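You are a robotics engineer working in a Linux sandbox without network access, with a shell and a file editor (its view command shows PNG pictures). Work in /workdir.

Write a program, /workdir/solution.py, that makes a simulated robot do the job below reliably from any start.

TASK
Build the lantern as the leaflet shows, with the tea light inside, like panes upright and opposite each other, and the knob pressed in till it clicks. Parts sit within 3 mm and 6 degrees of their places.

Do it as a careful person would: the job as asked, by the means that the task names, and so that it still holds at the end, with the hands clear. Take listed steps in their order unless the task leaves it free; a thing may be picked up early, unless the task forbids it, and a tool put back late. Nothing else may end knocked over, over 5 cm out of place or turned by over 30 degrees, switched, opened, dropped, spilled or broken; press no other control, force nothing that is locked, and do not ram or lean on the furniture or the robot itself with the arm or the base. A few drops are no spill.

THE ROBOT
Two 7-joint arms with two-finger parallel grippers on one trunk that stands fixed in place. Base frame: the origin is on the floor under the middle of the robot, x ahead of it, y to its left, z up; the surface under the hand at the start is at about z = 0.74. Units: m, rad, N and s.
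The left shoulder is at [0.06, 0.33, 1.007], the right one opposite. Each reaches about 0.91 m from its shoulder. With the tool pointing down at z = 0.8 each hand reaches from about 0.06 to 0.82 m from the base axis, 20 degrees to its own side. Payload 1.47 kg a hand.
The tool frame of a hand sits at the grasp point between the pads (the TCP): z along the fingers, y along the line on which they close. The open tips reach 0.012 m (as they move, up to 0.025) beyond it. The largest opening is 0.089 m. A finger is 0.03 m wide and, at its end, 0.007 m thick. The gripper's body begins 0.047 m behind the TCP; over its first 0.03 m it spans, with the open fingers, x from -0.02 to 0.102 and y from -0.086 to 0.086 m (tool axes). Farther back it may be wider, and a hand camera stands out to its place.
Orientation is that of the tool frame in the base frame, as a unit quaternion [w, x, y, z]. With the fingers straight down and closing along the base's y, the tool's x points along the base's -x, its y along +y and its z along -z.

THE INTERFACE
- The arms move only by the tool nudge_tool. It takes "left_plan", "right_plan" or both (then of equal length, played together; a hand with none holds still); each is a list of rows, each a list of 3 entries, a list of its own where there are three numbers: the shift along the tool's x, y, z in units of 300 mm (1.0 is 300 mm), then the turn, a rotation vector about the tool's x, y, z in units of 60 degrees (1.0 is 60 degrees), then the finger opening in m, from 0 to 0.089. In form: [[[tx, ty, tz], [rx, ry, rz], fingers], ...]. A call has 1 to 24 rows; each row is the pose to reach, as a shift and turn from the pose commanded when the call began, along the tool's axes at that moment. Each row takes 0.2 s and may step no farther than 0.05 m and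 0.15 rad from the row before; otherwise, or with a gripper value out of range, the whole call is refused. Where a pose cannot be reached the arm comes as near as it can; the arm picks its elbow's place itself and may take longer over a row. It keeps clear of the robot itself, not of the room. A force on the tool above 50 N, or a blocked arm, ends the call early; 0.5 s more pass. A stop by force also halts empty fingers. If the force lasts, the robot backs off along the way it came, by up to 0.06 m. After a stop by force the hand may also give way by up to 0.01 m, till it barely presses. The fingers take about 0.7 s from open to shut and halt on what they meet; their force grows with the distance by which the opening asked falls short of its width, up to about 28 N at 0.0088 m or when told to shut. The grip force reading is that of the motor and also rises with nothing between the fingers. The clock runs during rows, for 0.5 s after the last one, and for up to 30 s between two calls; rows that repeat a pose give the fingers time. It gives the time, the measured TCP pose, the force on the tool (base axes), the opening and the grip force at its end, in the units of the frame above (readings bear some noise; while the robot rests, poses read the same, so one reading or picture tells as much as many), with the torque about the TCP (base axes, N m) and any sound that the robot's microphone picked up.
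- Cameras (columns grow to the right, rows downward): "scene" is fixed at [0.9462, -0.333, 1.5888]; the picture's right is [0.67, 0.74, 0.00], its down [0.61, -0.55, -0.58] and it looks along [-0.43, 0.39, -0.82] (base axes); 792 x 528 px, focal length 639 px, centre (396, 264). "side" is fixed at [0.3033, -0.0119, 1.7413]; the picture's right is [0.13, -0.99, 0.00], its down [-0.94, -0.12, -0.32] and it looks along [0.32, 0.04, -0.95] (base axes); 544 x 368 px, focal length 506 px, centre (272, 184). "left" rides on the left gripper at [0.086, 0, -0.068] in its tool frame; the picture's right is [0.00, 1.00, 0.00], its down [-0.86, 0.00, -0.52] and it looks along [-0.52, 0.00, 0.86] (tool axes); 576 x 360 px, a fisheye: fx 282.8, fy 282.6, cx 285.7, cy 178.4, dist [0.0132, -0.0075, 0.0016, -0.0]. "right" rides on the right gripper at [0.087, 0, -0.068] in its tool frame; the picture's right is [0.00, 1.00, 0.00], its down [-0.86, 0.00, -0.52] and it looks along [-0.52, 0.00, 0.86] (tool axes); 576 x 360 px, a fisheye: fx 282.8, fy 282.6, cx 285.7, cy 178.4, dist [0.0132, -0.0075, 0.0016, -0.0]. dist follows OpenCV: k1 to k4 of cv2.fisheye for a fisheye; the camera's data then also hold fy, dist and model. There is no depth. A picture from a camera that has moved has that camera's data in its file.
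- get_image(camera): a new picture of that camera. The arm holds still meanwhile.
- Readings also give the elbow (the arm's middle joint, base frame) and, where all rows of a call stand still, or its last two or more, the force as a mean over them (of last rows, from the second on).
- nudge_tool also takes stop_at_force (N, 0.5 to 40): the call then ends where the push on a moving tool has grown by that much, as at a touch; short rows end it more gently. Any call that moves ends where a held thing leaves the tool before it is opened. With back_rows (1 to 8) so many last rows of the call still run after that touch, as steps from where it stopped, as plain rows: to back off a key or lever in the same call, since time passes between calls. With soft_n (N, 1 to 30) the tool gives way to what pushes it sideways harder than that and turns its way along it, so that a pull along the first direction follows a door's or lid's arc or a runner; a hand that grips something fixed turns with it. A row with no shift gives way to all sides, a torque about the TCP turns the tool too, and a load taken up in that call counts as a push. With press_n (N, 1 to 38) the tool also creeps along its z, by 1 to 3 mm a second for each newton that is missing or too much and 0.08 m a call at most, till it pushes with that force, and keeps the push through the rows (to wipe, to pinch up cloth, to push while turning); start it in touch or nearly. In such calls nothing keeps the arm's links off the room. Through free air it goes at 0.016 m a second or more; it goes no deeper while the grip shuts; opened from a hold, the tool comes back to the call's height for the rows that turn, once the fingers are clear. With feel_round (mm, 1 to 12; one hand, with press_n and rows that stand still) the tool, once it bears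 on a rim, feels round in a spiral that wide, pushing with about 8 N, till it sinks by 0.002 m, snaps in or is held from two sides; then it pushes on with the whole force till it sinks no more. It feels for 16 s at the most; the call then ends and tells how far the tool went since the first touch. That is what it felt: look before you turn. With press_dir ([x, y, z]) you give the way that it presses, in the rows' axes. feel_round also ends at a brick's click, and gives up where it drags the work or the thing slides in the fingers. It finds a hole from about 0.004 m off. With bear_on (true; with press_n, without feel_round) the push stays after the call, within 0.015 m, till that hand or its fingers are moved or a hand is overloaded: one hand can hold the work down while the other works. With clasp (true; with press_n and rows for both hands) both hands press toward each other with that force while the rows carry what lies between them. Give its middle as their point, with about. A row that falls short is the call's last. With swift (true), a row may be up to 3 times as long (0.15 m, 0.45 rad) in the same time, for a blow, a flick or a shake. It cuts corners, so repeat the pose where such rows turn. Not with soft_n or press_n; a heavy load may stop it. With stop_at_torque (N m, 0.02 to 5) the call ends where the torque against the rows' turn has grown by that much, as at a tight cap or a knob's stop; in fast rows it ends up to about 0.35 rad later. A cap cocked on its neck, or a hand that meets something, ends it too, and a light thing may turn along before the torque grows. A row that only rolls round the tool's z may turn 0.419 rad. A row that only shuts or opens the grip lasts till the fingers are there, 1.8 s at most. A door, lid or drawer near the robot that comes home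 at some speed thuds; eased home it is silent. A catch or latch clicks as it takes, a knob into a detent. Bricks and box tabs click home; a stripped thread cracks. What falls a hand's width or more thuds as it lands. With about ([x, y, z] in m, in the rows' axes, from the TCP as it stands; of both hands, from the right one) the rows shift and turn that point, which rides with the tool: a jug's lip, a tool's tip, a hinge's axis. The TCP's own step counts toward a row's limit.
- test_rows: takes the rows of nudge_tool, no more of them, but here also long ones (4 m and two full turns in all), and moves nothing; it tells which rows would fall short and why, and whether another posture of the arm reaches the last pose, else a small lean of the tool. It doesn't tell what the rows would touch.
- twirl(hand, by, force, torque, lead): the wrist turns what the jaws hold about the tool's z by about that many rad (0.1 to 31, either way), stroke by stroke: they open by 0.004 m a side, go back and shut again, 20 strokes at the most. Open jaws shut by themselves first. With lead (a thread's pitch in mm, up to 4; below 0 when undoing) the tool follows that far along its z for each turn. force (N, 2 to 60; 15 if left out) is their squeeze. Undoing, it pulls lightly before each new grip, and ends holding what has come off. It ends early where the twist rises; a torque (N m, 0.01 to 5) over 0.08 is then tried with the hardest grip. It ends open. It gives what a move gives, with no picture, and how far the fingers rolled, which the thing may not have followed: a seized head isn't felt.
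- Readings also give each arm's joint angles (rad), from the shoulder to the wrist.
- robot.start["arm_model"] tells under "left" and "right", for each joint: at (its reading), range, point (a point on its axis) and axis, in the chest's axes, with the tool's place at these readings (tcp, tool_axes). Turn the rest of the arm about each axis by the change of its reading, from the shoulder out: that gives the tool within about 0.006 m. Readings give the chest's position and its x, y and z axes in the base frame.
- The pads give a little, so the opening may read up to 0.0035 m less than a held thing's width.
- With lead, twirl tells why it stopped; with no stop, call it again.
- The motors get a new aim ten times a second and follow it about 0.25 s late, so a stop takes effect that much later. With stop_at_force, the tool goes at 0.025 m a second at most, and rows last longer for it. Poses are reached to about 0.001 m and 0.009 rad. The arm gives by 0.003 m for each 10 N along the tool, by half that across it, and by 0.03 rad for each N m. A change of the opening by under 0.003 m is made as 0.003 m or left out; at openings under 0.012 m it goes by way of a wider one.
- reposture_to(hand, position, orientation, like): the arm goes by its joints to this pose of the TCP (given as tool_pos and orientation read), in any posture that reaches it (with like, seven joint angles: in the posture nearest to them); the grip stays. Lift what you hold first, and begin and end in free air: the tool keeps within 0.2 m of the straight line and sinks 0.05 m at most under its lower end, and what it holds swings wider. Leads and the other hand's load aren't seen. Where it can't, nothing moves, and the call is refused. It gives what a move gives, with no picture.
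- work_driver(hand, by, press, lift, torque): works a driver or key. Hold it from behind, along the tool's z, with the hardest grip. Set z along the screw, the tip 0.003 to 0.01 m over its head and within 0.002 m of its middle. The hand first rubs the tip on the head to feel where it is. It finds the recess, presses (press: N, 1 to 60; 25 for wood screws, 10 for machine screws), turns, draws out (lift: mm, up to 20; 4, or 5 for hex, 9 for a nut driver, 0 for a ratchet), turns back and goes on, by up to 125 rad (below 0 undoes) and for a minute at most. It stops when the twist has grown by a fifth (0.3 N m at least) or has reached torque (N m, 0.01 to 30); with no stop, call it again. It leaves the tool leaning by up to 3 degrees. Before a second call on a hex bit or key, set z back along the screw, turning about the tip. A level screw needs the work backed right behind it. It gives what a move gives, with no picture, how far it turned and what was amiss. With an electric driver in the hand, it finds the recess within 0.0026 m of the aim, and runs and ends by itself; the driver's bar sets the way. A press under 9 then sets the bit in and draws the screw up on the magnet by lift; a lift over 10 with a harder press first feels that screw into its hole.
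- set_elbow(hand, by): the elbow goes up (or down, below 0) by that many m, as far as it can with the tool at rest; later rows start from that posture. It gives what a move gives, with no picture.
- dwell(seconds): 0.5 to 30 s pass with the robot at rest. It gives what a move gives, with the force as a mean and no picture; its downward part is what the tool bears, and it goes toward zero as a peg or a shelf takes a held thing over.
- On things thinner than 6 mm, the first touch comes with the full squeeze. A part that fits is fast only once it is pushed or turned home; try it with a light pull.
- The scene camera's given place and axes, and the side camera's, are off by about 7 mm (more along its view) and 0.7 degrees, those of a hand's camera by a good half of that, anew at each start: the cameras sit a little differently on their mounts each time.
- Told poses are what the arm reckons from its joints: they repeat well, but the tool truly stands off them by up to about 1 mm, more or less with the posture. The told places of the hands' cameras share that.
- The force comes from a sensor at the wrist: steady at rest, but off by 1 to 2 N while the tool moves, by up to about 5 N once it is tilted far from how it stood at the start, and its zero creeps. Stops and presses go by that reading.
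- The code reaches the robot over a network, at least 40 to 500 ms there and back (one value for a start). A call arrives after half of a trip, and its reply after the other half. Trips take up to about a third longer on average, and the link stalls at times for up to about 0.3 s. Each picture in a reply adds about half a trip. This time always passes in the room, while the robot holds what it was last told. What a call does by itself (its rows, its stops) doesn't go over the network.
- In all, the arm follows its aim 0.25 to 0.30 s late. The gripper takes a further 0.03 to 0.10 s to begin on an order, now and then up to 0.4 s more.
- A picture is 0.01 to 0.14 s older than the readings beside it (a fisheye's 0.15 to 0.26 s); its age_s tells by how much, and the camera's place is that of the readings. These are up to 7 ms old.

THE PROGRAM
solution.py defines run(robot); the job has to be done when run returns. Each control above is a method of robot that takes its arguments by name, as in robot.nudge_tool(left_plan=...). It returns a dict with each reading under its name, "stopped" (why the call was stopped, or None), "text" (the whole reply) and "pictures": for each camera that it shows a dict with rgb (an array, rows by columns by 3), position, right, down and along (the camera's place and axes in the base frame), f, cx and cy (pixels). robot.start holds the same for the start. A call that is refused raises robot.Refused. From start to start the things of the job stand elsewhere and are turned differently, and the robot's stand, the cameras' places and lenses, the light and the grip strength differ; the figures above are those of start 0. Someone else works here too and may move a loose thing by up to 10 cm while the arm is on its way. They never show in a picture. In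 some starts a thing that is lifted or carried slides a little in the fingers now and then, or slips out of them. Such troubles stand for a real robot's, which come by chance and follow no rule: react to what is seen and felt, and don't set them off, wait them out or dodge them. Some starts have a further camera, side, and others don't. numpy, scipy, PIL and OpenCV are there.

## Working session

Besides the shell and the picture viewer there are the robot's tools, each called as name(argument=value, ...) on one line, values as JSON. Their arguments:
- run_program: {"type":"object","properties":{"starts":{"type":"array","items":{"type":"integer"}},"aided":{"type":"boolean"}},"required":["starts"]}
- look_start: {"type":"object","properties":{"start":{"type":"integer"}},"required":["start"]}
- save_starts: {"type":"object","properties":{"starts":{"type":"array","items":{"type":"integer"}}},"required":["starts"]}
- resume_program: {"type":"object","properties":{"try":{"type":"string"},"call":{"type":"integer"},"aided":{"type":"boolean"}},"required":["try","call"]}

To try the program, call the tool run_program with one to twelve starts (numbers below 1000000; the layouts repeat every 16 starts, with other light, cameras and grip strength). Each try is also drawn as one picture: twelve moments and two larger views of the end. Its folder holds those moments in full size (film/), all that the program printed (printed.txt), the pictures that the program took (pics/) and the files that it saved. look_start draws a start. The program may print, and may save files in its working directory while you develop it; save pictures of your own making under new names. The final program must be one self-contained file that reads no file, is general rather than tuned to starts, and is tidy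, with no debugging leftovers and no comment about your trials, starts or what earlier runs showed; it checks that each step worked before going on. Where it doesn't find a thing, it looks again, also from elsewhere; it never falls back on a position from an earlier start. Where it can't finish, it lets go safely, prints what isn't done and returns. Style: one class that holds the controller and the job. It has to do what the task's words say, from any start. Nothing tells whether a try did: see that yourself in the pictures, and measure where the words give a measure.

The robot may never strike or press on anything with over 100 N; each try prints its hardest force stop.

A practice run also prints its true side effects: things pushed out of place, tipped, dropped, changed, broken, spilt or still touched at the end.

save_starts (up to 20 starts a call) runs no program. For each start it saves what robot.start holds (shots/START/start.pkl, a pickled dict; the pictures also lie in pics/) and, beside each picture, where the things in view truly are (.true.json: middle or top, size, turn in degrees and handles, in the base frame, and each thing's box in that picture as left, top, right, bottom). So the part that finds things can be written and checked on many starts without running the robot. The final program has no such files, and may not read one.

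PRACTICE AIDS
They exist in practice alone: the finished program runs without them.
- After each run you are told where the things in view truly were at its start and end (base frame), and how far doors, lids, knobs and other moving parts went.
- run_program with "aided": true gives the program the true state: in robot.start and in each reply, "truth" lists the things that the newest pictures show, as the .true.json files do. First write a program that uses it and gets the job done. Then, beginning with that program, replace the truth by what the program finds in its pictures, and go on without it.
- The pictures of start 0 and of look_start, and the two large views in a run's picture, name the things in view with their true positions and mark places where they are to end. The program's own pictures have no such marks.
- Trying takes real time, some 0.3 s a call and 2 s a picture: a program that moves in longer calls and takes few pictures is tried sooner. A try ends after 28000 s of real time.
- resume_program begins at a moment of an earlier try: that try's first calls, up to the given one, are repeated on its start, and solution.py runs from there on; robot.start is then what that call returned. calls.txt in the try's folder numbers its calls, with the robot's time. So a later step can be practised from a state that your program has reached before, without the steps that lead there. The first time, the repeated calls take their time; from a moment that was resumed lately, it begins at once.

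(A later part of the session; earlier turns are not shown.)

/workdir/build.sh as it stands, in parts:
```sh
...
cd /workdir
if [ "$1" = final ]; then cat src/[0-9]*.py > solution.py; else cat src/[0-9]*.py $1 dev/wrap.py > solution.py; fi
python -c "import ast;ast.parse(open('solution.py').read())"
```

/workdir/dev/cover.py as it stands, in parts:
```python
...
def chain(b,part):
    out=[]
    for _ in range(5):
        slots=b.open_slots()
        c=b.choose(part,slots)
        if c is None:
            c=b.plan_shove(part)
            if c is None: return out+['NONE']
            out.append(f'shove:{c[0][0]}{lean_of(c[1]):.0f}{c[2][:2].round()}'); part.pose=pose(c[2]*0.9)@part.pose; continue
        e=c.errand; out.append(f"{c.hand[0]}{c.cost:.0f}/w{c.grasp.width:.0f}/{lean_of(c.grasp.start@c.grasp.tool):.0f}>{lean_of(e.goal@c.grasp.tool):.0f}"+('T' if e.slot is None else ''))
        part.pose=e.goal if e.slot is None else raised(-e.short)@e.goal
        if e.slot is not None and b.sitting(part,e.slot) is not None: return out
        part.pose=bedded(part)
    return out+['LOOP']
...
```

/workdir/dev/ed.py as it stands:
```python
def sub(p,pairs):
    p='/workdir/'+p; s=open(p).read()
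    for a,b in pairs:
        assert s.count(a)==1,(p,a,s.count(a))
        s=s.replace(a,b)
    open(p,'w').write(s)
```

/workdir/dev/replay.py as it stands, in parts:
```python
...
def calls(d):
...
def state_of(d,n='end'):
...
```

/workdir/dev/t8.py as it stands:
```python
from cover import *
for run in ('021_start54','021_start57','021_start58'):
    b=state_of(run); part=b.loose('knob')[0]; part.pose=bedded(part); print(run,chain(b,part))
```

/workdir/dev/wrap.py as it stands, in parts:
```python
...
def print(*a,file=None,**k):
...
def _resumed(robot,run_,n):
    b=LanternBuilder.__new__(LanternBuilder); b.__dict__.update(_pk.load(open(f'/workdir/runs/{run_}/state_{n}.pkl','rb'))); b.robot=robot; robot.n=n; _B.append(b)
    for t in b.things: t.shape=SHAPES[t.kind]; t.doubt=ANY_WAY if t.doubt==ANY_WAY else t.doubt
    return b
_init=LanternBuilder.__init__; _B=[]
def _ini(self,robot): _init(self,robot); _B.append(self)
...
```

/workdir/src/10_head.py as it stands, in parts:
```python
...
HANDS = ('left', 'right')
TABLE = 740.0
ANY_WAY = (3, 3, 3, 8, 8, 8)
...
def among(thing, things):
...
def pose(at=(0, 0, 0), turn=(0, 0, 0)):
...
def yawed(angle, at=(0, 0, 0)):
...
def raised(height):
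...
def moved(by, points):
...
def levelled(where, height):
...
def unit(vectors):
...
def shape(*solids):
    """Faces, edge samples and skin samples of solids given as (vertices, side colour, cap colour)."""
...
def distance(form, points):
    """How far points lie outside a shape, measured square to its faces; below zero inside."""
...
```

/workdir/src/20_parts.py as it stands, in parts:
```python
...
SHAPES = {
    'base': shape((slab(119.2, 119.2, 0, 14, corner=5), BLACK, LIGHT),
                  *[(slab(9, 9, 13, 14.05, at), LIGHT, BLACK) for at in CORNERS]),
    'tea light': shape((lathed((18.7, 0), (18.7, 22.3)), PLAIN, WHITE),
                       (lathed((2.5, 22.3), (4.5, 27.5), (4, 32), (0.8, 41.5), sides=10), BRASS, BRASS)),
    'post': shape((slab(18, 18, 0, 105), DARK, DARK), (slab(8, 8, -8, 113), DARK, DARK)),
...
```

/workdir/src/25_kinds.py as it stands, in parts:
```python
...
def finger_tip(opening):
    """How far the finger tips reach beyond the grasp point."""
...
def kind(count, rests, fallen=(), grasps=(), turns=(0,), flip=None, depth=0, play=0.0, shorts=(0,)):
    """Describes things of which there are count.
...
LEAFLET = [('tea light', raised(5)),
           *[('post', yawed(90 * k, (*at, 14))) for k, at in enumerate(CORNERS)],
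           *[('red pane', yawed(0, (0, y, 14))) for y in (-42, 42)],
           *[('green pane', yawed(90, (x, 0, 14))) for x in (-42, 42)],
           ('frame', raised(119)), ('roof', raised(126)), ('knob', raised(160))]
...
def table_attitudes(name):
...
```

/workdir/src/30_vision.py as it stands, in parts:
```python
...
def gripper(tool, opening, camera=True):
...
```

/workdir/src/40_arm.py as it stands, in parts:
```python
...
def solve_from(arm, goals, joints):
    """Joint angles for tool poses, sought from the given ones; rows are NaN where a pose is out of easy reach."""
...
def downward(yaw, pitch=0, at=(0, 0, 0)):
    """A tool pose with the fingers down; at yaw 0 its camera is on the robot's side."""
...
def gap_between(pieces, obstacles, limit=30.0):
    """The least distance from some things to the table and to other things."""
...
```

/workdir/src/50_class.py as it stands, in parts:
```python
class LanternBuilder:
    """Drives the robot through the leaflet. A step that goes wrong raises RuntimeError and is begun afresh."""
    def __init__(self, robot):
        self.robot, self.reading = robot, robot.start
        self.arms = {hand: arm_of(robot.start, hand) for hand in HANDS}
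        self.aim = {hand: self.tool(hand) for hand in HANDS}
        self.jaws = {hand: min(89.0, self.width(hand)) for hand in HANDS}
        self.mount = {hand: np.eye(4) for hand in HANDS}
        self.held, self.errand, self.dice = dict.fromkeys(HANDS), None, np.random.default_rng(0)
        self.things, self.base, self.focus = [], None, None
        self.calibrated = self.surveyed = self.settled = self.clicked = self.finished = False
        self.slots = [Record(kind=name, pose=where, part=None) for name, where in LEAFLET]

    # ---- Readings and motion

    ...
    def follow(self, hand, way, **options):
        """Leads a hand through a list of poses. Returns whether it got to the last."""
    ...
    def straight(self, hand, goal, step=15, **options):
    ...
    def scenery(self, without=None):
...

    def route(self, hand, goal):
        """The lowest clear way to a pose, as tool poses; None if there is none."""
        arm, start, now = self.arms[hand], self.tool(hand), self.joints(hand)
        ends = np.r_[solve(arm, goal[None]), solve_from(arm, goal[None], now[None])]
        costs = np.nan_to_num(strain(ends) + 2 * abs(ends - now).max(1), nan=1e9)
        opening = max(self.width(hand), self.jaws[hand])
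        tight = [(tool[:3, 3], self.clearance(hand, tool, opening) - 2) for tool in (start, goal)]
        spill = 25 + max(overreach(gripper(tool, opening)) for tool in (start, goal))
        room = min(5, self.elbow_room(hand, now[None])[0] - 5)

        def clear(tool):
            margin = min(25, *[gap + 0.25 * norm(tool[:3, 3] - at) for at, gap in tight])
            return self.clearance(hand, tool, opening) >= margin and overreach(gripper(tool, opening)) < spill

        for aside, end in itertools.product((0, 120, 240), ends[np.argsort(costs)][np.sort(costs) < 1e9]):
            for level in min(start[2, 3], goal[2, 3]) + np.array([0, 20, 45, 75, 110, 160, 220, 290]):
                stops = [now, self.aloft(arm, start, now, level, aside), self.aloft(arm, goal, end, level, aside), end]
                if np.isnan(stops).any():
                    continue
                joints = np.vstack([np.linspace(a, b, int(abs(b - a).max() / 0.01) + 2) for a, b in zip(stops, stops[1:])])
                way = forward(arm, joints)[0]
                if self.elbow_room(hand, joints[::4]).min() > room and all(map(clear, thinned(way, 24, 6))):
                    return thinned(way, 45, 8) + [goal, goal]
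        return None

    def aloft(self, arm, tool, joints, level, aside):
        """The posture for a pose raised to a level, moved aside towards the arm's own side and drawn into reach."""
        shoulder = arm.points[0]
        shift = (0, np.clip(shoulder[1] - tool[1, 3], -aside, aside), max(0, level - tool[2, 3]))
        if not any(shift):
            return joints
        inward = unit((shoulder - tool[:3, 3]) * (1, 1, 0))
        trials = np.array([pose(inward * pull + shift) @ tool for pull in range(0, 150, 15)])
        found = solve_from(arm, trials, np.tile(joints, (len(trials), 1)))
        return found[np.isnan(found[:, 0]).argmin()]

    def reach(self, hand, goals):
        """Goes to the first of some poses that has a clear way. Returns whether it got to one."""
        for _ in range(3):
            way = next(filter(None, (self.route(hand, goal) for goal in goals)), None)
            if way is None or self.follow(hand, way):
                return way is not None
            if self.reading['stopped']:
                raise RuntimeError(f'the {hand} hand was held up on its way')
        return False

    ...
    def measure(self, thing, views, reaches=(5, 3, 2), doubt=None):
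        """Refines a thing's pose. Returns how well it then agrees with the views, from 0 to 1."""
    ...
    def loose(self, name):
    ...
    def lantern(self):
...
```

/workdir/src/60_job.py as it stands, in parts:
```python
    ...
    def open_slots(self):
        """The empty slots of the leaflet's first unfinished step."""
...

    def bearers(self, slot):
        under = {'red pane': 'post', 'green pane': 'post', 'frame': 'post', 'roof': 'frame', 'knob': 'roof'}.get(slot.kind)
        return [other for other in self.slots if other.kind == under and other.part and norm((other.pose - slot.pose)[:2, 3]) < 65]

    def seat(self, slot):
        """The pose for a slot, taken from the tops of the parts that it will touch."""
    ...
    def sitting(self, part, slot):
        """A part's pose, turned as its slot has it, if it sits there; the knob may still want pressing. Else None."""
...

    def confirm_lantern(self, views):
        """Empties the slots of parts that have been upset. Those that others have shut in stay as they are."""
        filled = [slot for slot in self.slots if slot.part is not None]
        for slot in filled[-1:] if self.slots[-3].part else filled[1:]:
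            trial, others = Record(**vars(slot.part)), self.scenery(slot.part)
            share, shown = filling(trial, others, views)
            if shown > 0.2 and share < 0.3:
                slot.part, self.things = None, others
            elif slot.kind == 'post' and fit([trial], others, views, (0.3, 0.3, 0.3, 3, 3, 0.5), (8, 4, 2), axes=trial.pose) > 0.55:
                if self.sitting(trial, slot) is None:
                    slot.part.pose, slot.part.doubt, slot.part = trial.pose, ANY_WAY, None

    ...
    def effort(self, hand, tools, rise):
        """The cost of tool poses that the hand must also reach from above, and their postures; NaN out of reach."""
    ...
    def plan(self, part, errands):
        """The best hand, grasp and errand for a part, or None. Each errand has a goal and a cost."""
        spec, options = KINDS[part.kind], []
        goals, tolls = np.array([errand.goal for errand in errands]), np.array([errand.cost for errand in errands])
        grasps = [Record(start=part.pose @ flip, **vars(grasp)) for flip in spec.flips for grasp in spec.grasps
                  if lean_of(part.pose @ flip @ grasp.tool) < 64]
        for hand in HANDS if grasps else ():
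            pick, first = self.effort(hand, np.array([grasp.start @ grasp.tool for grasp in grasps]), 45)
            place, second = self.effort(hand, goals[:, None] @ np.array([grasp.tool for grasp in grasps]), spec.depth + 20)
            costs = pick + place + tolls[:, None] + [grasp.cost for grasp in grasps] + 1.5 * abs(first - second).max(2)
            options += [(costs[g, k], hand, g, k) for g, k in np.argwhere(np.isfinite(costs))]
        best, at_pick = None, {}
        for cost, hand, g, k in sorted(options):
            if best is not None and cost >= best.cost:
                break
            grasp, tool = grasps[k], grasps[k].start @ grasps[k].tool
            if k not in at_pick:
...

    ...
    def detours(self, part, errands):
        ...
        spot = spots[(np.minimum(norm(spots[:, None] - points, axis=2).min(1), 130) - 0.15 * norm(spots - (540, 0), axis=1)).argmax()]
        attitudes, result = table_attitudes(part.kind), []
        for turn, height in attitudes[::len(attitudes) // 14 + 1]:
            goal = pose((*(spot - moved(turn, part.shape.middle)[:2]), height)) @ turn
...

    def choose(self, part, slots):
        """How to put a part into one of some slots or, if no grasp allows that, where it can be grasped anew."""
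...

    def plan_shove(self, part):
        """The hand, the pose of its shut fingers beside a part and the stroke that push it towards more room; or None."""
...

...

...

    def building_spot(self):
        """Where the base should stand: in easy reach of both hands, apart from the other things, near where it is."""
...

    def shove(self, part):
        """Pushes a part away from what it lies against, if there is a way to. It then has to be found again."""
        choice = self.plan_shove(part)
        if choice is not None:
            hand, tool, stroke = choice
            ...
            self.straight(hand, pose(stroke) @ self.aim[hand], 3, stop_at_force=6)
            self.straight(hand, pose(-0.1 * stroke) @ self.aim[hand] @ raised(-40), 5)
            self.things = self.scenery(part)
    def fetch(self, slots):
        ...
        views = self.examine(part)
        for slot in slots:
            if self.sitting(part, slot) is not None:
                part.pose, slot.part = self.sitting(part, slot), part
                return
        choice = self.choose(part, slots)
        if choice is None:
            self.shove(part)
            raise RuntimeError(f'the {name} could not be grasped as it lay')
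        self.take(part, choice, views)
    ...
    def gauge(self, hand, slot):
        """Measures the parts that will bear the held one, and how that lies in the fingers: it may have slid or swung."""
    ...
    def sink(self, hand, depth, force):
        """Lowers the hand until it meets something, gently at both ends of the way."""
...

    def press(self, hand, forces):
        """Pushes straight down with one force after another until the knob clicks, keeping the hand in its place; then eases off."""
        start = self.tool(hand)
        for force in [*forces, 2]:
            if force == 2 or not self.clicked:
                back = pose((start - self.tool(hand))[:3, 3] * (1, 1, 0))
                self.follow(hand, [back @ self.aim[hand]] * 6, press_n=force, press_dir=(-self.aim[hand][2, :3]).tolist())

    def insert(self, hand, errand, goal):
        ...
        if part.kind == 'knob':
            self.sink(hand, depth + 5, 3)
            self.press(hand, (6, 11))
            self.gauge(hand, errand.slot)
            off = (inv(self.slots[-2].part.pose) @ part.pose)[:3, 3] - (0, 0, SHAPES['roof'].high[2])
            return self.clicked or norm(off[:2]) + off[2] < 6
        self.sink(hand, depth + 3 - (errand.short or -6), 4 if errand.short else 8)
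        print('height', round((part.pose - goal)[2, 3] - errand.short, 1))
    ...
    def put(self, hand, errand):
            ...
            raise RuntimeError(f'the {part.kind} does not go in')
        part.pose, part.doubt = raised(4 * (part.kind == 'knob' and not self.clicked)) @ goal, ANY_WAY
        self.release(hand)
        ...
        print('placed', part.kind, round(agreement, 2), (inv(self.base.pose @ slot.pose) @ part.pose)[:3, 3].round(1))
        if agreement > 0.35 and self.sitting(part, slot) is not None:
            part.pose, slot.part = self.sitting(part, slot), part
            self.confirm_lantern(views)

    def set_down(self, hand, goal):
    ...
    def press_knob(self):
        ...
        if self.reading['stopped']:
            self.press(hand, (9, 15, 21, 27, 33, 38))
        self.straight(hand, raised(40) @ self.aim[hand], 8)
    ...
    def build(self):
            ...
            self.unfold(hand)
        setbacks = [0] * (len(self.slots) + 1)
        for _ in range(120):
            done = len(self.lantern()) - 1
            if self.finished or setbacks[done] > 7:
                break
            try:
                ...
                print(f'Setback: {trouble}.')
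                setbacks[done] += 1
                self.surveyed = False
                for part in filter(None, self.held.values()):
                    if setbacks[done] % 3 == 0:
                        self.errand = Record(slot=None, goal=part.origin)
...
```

View /workdir/view/a.png

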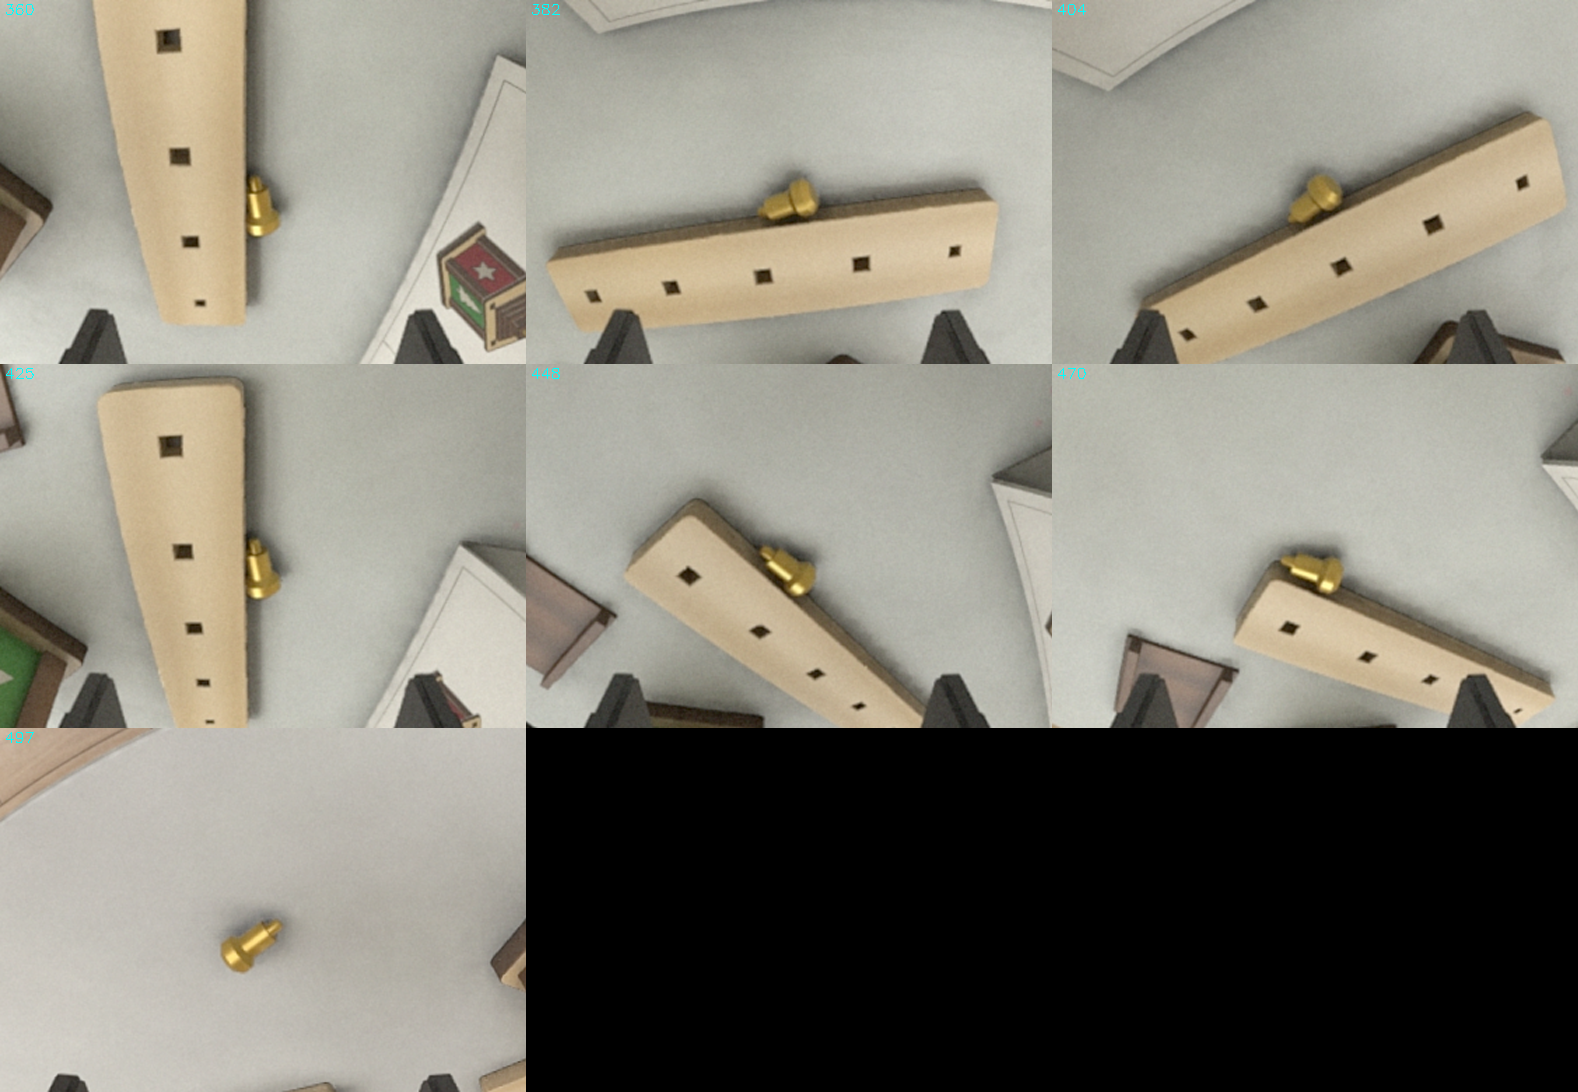

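```bash
cd /workdir/dev && python - <<'EOF'
from ed import sub
s=open('/workdir/src/60_job.py').read()
a=s.index("    def plan_shove(self, part):"); b=s.index("    def building_spot(self):")
s=s[:a]+'''    def nearest(self, part, shift=(0, 0, 0)):
        """The gap between a part, when shifted, and the thing closest to it; and that thing."""
        points = moved(part.pose, part.shape.skin) + shift
        return min(((distance(thing.shape, moved(inv(thing.pose), points)).min(), thing) for thing in self.scenery(part)),
                   key=lambda entry: entry[0])

    def plan_shove(self, part):
        """The hand, the pose of its shut fingers beside a part and the stroke that push it towards more room; or None.

        Strokes run along the sides of the closest thing or away from them. A knob on its head is pushed over.
        """
        points, others, options = moved(part.pose, part.shape.skin), self.scenery(part), []
        crowd, (gap, wall) = np.vstack([moved(thing.pose, thing.shape.skin[:200]) for thing in others]), self.nearest(part)
        level = points[:, 2].min() + (21 if part.kind == 'knob' and part.pose[2, 2] < -0.9 else 2)
        for turn, length in itertools.product(range(0, 360, 45), (40, 70, 110, 160)):
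            axes = levelled(wall.pose, 0) @ yawed(turn)
            stroke, local = length * axes[:3, 0], moved(inv(axes), points)
            if min(self.nearest(part, stroke * share)[0] for share in np.linspace(0, 1, 9)) > min(2, gap) - 1:
                room = norm((crowd - points.mean(0) - stroke)[:, :2], axis=1) - 0.4 * (crowd[:, 2] - TABLE)
                stretch = min(self.stretch(hand, points.mean(0) + stroke) for hand in HANDS)
                cost = 0.3 * length - 3 * min(70, room.min()) + max(620, stretch) + 5 * max(0, 420 - points[0, 0] - stroke[0])
                for aside, yaw, pitch in itertools.product(range(-15, 16, 3), (90, 270), (0, -12, 12, -24, 24)):
                    tip = (local[:, 0].min() - 10, local[:, 1].mean() + aside, level + 15 * abs(np.radians(pitch)))
                    options.append((cost + 2 * abs(aside), axes @ downward(yaw, pitch, tip) @ raised(-finger_tip(0)), stroke))
        tools = np.reshape([[tool, pose(stroke) @ tool] for _, tool, stroke in options], (-1, 2, 4, 4))
        costs = np.array([self.effort(hand, tools, 45)[0].max(1) + [option[0] for option in options] for hand in HANDS if options])
        for side, k in sorted(np.argwhere(np.isfinite(costs)), key=lambda index: costs[tuple(index)]):
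            _, tool, stroke = options[k]
            if all(gap_between(gripper(pose(shift) @ tool, 0), others, 2) > 1.2
                   for shift in (*np.linspace(0, stroke, 7), -30 * tool[:3, 2])):
                return HANDS[side], tool, stroke
        return None

'''+s[b:]
open('/workdir/src/60_job.py','w').write(s)
sub('src/60_job.py',[
("""    def shove(self, part):
        \"\"\"Pushes a part away from what it lies against, if there is a way to. It then has to be found again.\"\"\"
        choice = self.plan_shove(part)
""","""    def shove(self, part, views):
        \"\"\"Pushes a part away from what it lies against, if there is a way to. It then has to be found again.\"\"\"
        gap, wall = self.nearest(part)
        if gap < 25 and wall.doubt and not among(wall, self.lantern()):
            self.measure(wall, views, (3, 2))
        choice = self.plan_shove(part)
"""),
("            self.shove(part)\n","            self.shove(part, views)\n"),
("self.straight(hand, pose(-0.1 * stroke) @ self.aim[hand] @ raised(-40), 5)","self.straight(hand, pose(-4 * unit(stroke)) @ self.aim[hand] @ raised(-40), 5)"),
("""        attitudes, result = table_attitudes(part.kind), []
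""","""        attitudes = [(turn, height) for turn, height in table_attitudes(part.kind) if turn[2, 2] > -0.9]
        result = []
"""),
("""            options += [(costs[g, k], hand, g, k)""","""            costs += self.dice.uniform(0, 15 * self.setbacks[self.progress()], costs.shape)
            options += [(costs[g, k], hand, g, k)"""),
("""    def bearers(self, slot):""","""    def progress(self):
        return sum(slot.part is not None for slot in self.slots)

    def bearers(self, slot):"""),
("""        setbacks = [0] * (len(self.slots) + 1)
        for _ in range(120):
            done = len(self.lantern()) - 1
            if self.finished or setbacks[done] > 7:
""","""        for _ in range(100):
            done = self.progress()
            if self.finished or self.setbacks[done] > 9:
"""),
("                setbacks[done] += 1\n","                self.setbacks[done] += 1\n"),
("if setbacks[done] % 3 == 0:","if self.setbacks[done] % 2 == 0:"),
("""    def press(self, hand, forces):
        \"\"\"Pushes straight down with one force after another until the knob clicks, keeping the hand in its place; then eases off.\"\"\"
        start = self.tool(hand)
        for force in [*forces, 2]:
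            if force == 2 or not self.clicked:
                back = pose((start - self.tool(hand))[:3, 3] * (1, 1, 0))
                self.follow(hand, [back @ self.aim[hand]] * 6, press_n=force, press_dir=(-self.aim[hand][2, :3]).tolist())
""","""    def press(self, hand, forces, over):
        \"\"\"Pushes down with one force after another until the knob clicks, keeping the hand over a pose; then eases off.\"\"\"
        for force in [*forces, 2]:
            if force == 2 or not self.clicked:
                back = pose((over - self.tool(hand))[:3, 3] * (1, 1, 0))
                self.follow(hand, [back @ self.aim[hand]] * 6, press_n=force, press_dir=(-self.aim[hand][2, :3]).tolist())

    def stick_knob(self, hand, slot):
        \"\"\"Presses the held knob down, ever harder, until it will stand by itself. Returns whether its peg is in the hole.\"\"\"
        knob, roof = self.held[hand], self.bearers(slot)[0].part
        self.sink(hand, 11, 3)
        start = self.tool(hand)
        for force in (11, 14, 17, 20, 23):
            self.press(hand, (force - 5, force), start)
            self.gauge(hand, slot)
            *aside, height = (inv(roof.pose @ raised(roof.shape.high[2])) @ knob.pose)[:3, 3]
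            print('knob', force, np.round(aside, 1), round(height, 1))
            if self.clicked or height < 3.6 or norm(aside) + height > 7:
                break
        return self.clicked or norm(aside) + height < 7
"""),
("""            self.sink(hand, depth + 5, 3)
            self.press(hand, (6, 11))
            self.gauge(hand, errand.slot)
            off = (inv(self.slots[-2].part.pose) @ part.pose)[:3, 3] - (0, 0, SHAPES['roof'].high[2])
            return self.clicked or norm(off[:2]) + off[2] < 6
""","""            return self.stick_knob(hand, errand.slot)
"""),
("self.press(hand, (9, 15, 21, 27, 33, 38))","self.press(hand, (9, 15, 21, 27, 33, 38), self.tool(hand))"),
("part.pose, part.doubt = raised(4 * (part.kind == 'knob' and not self.clicked)) @ goal, ANY_WAY","part.pose, part.doubt = part.pose if part.kind == 'knob' else goal, ANY_WAY"),
("""        if agreement > 0.35 and self.sitting(part, slot) is not None:
            part.pose, slot.part = self.sitting(part, slot), part
            self.confirm_lantern(views)
""","""        if agreement > 0.35 and self.admit(part, slot):
            self.confirm_lantern(views)
"""),
("""        for slot in slots:
            if self.sitting(part, slot) is not None:
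                part.pose, slot.part = self.sitting(part, slot), part
                return
""","""        if any(self.admit(part, slot) for slot in slots):
            return
"""),
("""    def confirm_lantern(self, views):""","""    def admit(self, part, slot):
        \"\"\"Counts a part to the lantern if it sits in a slot. A pane's edges are hidden, but the grooves tell its place.\"\"\"
        where = self.sitting(part, slot)
        if where is not None:
            part.pose, slot.part = self.seat(slot) if part.kind.endswith('pane') else where, part
        return where is not None

    def confirm_lantern(self, views):"""),
])
sub('src/50_class.py',[
("""for name, where in LEAFLET]
""","""for name, where in LEAFLET]
        self.setbacks = [0] * (len(self.slots) + 1)
"""),
("""    def route(self, hand, goal):
        \"\"\"The lowest clear way to a pose, as tool poses; None if there is none.\"\"\"""","""    def route(self, hand, goal, berth):
        \"\"\"The lowest way to a pose that gives all things a berth, as tool poses; None if there is none.\"\"\""""),
("margin = min(25, *[gap","margin = min(berth, *[gap"),
("""                stops = [now, self.aloft(arm, start, now, level, aside), self.aloft(arm, goal, end, level, aside), end]
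""","""                stops = [*self.climb(arm, start, now, level, aside), *self.climb(arm, goal, end, level, aside)[::-1]]
"""),
("""    def aloft(self, arm, tool, joints, level, aside):
        \"\"\"The posture for a pose raised to a level, moved aside towards the arm's own side and drawn into reach.\"\"\"
        shoulder = arm.points[0]
        shift = (0, np.clip(shoulder[1] - tool[1, 3], -aside, aside), max(0, level - tool[2, 3]))
        if not any(shift):
            return joints
        inward = unit((shoulder - tool[:3, 3]) * (1, 1, 0))
        trials = np.array([pose(inward * pull + shift) @ tool for pull in range(0, 150, 15)])
        found = solve_from(arm, trials, np.tile(joints, (len(trials), 1)))
        return found[np.isnan(found[:, 0]).argmin()]
""","""    def climb(self, arm, tool, joints, level, aside):
        \"\"\"Postures that raise a pose to a level, move it aside towards the arm's own side and draw it into reach.\"\"\"
        shoulder = arm.points[0]
        shift = np.array([0, np.clip(shoulder[1] - tool[1, 3], -aside, aside), max(0, level - tool[2, 3])])
        if not shift.any():
            return [joints]
        inward, count = unit((shoulder - tool[:3, 3]) * (1, 1, 0)), int(norm(shift) // 70) + 1
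        trials = np.array([pose(inward * pull + shift * step / count) @ tool
                           for step in range(1, count + 1) for pull in range(0, 150, 15)])
        found = solve_from(arm, trials, np.tile(joints, (len(trials), 1))).reshape(count, -1, 7)
        return [joints, *[postures[np.isnan(postures[:, 0]).argmin()] for postures in found]]
"""),
("(self.route(hand, goal) for goal in goals)","(self.route(hand, goal, berth) for berth in (25, 10) for goal in goals)"),
])
sub('dev/replay.py',[("    for t in b.things: t.shape=SHAPES[t.kind]\n    return b","    for t in b.things: t.shape=SHAPES[t.kind]\n    b.__dict__.setdefault('setbacks',[0]*13)\n    return b")])
sub('dev/wrap.py',[("    for t in b.things: t.shape=SHAPES[t.kind]; t.doubt","    b.__dict__.setdefault('setbacks',[0]*13)\n    for t in b.things: t.shape=SHAPES[t.kind]; t.doubt")])
sub('dev/cover.py',[("part.pose=pose(c[2]*0.9)@part.pose; continue","part.pose=pose(c[2]-3*unit(c[2]))@part.pose; continue")])
EOF
cat > exp_mini.py <<'EOF'

LEAFLET[:]=[('frame', raised(14)), ('roof', raised(21)), ('knob', raised(55))]
LanternBuilder.confirm_lantern=lambda self,views:None
LanternBuilder.check=lambda self:setattr(self,'finished',True)
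EOF
cat > t9.py <<'EOF'
from cover import *
b=state_of('022_start66',90); C=calls('/workdir/runs/022_start66')
part=min(b.loose('post'),key=lambda t:norm(t.pose[:2,3]-(641,277)))
c=b.choose(part,b.open_slots()); h=c.hand; goal=raised(28)@c.errand.goal@c.grasp.tool
b.reading=C[101][2]; part.grip=inv(c.grasp.tool); b.held[h]=part; part.pose=b.tool(h)@part.grip; b.jaws[h]=0
print([b.route(h,goal,x) is not None for x in (25,10)])
b=state_of('022_start66',520); k=b.loose('knob')[0]; print(b.choose(k,b.open_slots()),b.plan_shove(k))
EOF
python t9.py; python t8.py; python cover.py 1 8 knob
```

```text
[True, True]
None ('left', array([[ -0.68,  -0.73,   0.  , 473.9 ],
       [ -0.73,   0.68,   0.  ,  92.12],
       [ -0.  ,   0.  ,  -1.  , 785.43],
       [  0.  ,   0.  ,   0.  ,   1.  ]]), array([-29.18,  27.36,   0.  ]))
021_start54 ['shove:r24[  25. -158.]', 'r79/w18/1>80']
021_start57 ['l171/w18/21>100']
021_start58 ['l53/w18/1>80']
knob 7 [501. 338.] tilt 79 gap 294 base: l53/w18/1>80 2s
knob 15 [598. 257.] tilt 79 gap 28 frame rest: l55/w18/1>80 2s
knob 13 [507. 145.] tilt 79 gap 16 base: shove:l24[72. 83.] l54/w18/1>80 35s
knob 5 [619.  64.] tilt 79 gap 27 base: shove:l12[ 19. 159.] l54/w18/1>80 37s
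knob 7 [442. -25.] tilt 79 gap 42 base: r56/w18/9>70 2s
knob 15 [477. 230.] tilt 79 gap 43 base: l101/w18/11>90 2s
knob 7 [588. 240.] tilt 79 gap 161 frame: l53/w18/1>80 2s
knob 12 [504.  11.] tilt 79 gap 5 base: shove:r24[109. -13.] r71/w18/11>90 47s
== knob bad 0 of 8
```

```bash
cd /workdir; ls; wc -l src/*.py; cat build.sh; cat dev/exp_mini.py; cat dev/wrap.py
```

```text
build.sh
dev
pics
runs
shots
solution.py
src
start0
view
  179 src/10_head.py
   24 src/20_parts.py
  100 src/25_kinds.py
  277 src/30_vision.py
  113 src/40_arm.py
  381 src/50_class.py
  491 src/60_job.py
 1565 total
#!/bin/bash
# build.sh [experiment.py] : dev build with logging; build.sh final : clean build
cd /workdir
if [ "$1" = final ]; then cat src/[0-9]*.py > solution.py; else cat src/[0-9]*.py $1 dev/wrap.py > solution.py; fi
python -c "import ast;ast.parse(open('solution.py').read())"

LEAFLET[:]=[('frame', raised(14)), ('roof', raised(21)), ('knob', raised(55))]
LanternBuilder.confirm_lantern=lambda self,views:None
LanternBuilder.check=lambda self:setattr(self,'finished',True)

# ---------------- dev wrapper
import pickle as _pk, time as _tm, builtins as _bi, traceback as _tb
LOG=open('log.txt','w',buffering=1)
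np.set_printoptions(precision=2,suppress=True,linewidth=220)
_T=[]
_NM={'base':'lantern base','post':'grooved post','tea light':'battery tea light','red pane':'red star pane','green pane':'green tree pane','frame':'top frame','roof':'lantern roof','knob':'brass knob'}
def _err(t):
    mid=moved(t.pose,t.shape.middle); c=[x for x in _T if x['name']==_NM.get(t.kind,t.kind)]
    if not c: return ''
    x=min(c,key=lambda x:norm(np.array(x['centre'])*1000-mid)); yaw=np.degrees(np.arctan2(t.pose[1,0],t.pose[0,0])); per=360 if t.kind=='post' else 90
    return f" ERR {mid-np.array(x['centre'])*1000} yaw {(yaw-x['yaw']+per/2)%per-per/2:.1f} tilt {np.degrees(np.arccos(min(1,t.pose[2,2]))):.1f}/{x.get('tilt')}"
class _Rec:
    def __init__(s,r): s._r=r; s.start=r.start; s.Refused=r.Refused; s.n=0; s.f=open('calls.pkl','wb'); s.t=r.start['t']; s._dump(('start',{},r.start))
    def _dump(s,x): _pk.dump(x,s.f); s.f.flush()
    def __getattr__(s,name):
        fn=getattr(s._r,name)
        def call(**kw):
            s.n+=1
            try: r=fn(**kw)
            except s.Refused as e:
                s._dump((name,kw,str(e))); print(f'#{s.n} {name} REFUSED {e}',file=LOG); raise
            s._dump((name,kw,r)); s.t=r.get('t',s.t)
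            if name=='get_image' and r.get('truth'): _T[:]=r['truth']
            h=kw.get('hand') or kw.get('camera') or ('left' if 'left_plan' in kw else 'right')
            if name=='get_image': print(f'#{s.n} pic {h}',file=LOG)
            else:
                ex=[l for l in r['text'].split('\n') if not l.startswith(('left_','right_','t:','chest','stopped','left joints allow','right joints allow'))]
                print(f"#{s.n} t={s.t} {name} {h} n={len(kw.get(h+'_plan',[]))} {({k:v for k,v in kw.items() if k not in('left_plan','right_plan','hand','position','orientation','like')})} p={np.array(r[h+'_tool_pos'])*1000} w={r[h+'_width']*1000:.1f} F={r[h+'_wrist_force']} {str(r['stopped'])[:90] if r['stopped'] else ''} {ex if ex else ''}",file=LOG)
            return r
        return call
_fit=fit
_FITS=open('fits.pkl','wb'); _REC=[]
def fit(group,scenery,views,spread,*a,**k):
    before=[t.pose.copy() for t in group]; vp=[v.pose.copy() for v in views]
    p=group[0].pose.copy(); q=_fit(group,scenery,views,spread,*a,**k); d=group[0].pose
    _pk.dump(dict(kinds=[t.kind for t in group],before=before,after=[t.pose.copy() for t in group],views=[(v.n,p) for v,p in zip(views,vp)],scenery=[(t.kind,t.pose.copy()) for t in scenery if not any(t is g for g in group)],spread=spread,a=a,k=k,q=q,n=_REC[0].n),_FITS); _FITS.flush()
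    if spread[0]>2e-3: print(f"      fit {group[0].kind}{'+' if len(group)>1 else ''} v={len(views)} q={q:.2f} at {d[:3,3]} moved {(d-p)[:3,3]} turned {turn_of(d@inv(p))}"+_err(group[0]),file=LOG)
    return q
def print(*a,file=None,**k):
    if file is None: _bi.print(*a,**k)
    _bi.print(*a,file=LOG,**k)
def _trace(name):
    f=getattr(LanternBuilder,name,None)
    if f is None: return
    def g(self,*a,**k):
        t=_tm.process_time(); print(f"> {name} {[getattr(x,'kind',x) for x in [y[0] if isinstance(y,list) and y and name=='fetch' else getattr(y,'slot',y) for y in a] if isinstance(x,str) or hasattr(x,'kind')]}",file=LOG)
        r=f(self,*a,**k)
        print(f"< {name} {_tm.process_time()-t:.1f}s {r if isinstance(r,(float,bool,np.floating)) else (r.hand,round(r.cost),r.grasp.width,getattr(r.errand,'turn',0),getattr(r.errand,'short',0),round(float(lean_of(r.grasp.start@r.grasp.tool))),round(float(lean_of(r.errand.goal@r.grasp.tool)))) if name=='plan' and r else [(t.kind,t.pose[:3,3].round().tolist()) for t in self.things] if name=='take_stock' else ''}",file=LOG); return r
    setattr(LanternBuilder,name,g)
for _n in 'shove take put plan survey calibrate take_stock press_knob examine settle_base fetch set_down check detours find_lantern'.split(): _trace(_n)
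_look=LanternBuilder.look
def _lk(self,hand):
    v=_look(self,hand); v.n=_REC[0].n; return v
LanternBuilder.look=_lk
_run=run
def run(robot):
    t=_tm.time(); r=_Rec(robot); _REC.append(r); _run(r); print('real',round(_tm.time()-t),'cpu',round(_tm.process_time()))
def _snap(name):
    f=getattr(LanternBuilder,name,None)
    if f is None: return
    def g(self,*a,**k):
        n=_REC[0].n; _pk.dump({k_:v for k_,v in vars(self).items() if k_!='robot'},open(f'state_{n}.pkl','wb')); print(f'= state {n}',file=LOG)
        return f(self,*a,**k)
    setattr(LanternBuilder,name,g)
for _n in ('fetch','press_knob'): _snap(_n)
def _resumed(robot,run_,n):
    b=LanternBuilder.__new__(LanternBuilder); b.__dict__.update(_pk.load(open(f'/workdir/runs/{run_}/state_{n}.pkl','rb'))); b.robot=robot; robot.n=n; _B.append(b)
    b.__dict__.setdefault('setbacks',[0]*13)
    for t in b.things: t.shape=SHAPES[t.kind]; t.doubt=ANY_WAY if t.doubt==ANY_WAY else t.doubt
    return b
_init=LanternBuilder.__init__; _B=[]
def _ini(self,robot): _init(self,robot); _B.append(self)
LanternBuilder.__init__=_ini
_run2=run
def run(robot):
    try: _run2(robot)
    except Exception as e:
        print('CRASH',repr(e),[f'{f.name}:{f.lineno}' for f in _tb.extract_tb(e.__traceback__) if f.name not in('g','run')])
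    finally:
        if _B: _pk.dump({k_:v for k_,v in vars(_B[-1]).items() if k_!='robot'},open('state_end.pkl','wb'))
```

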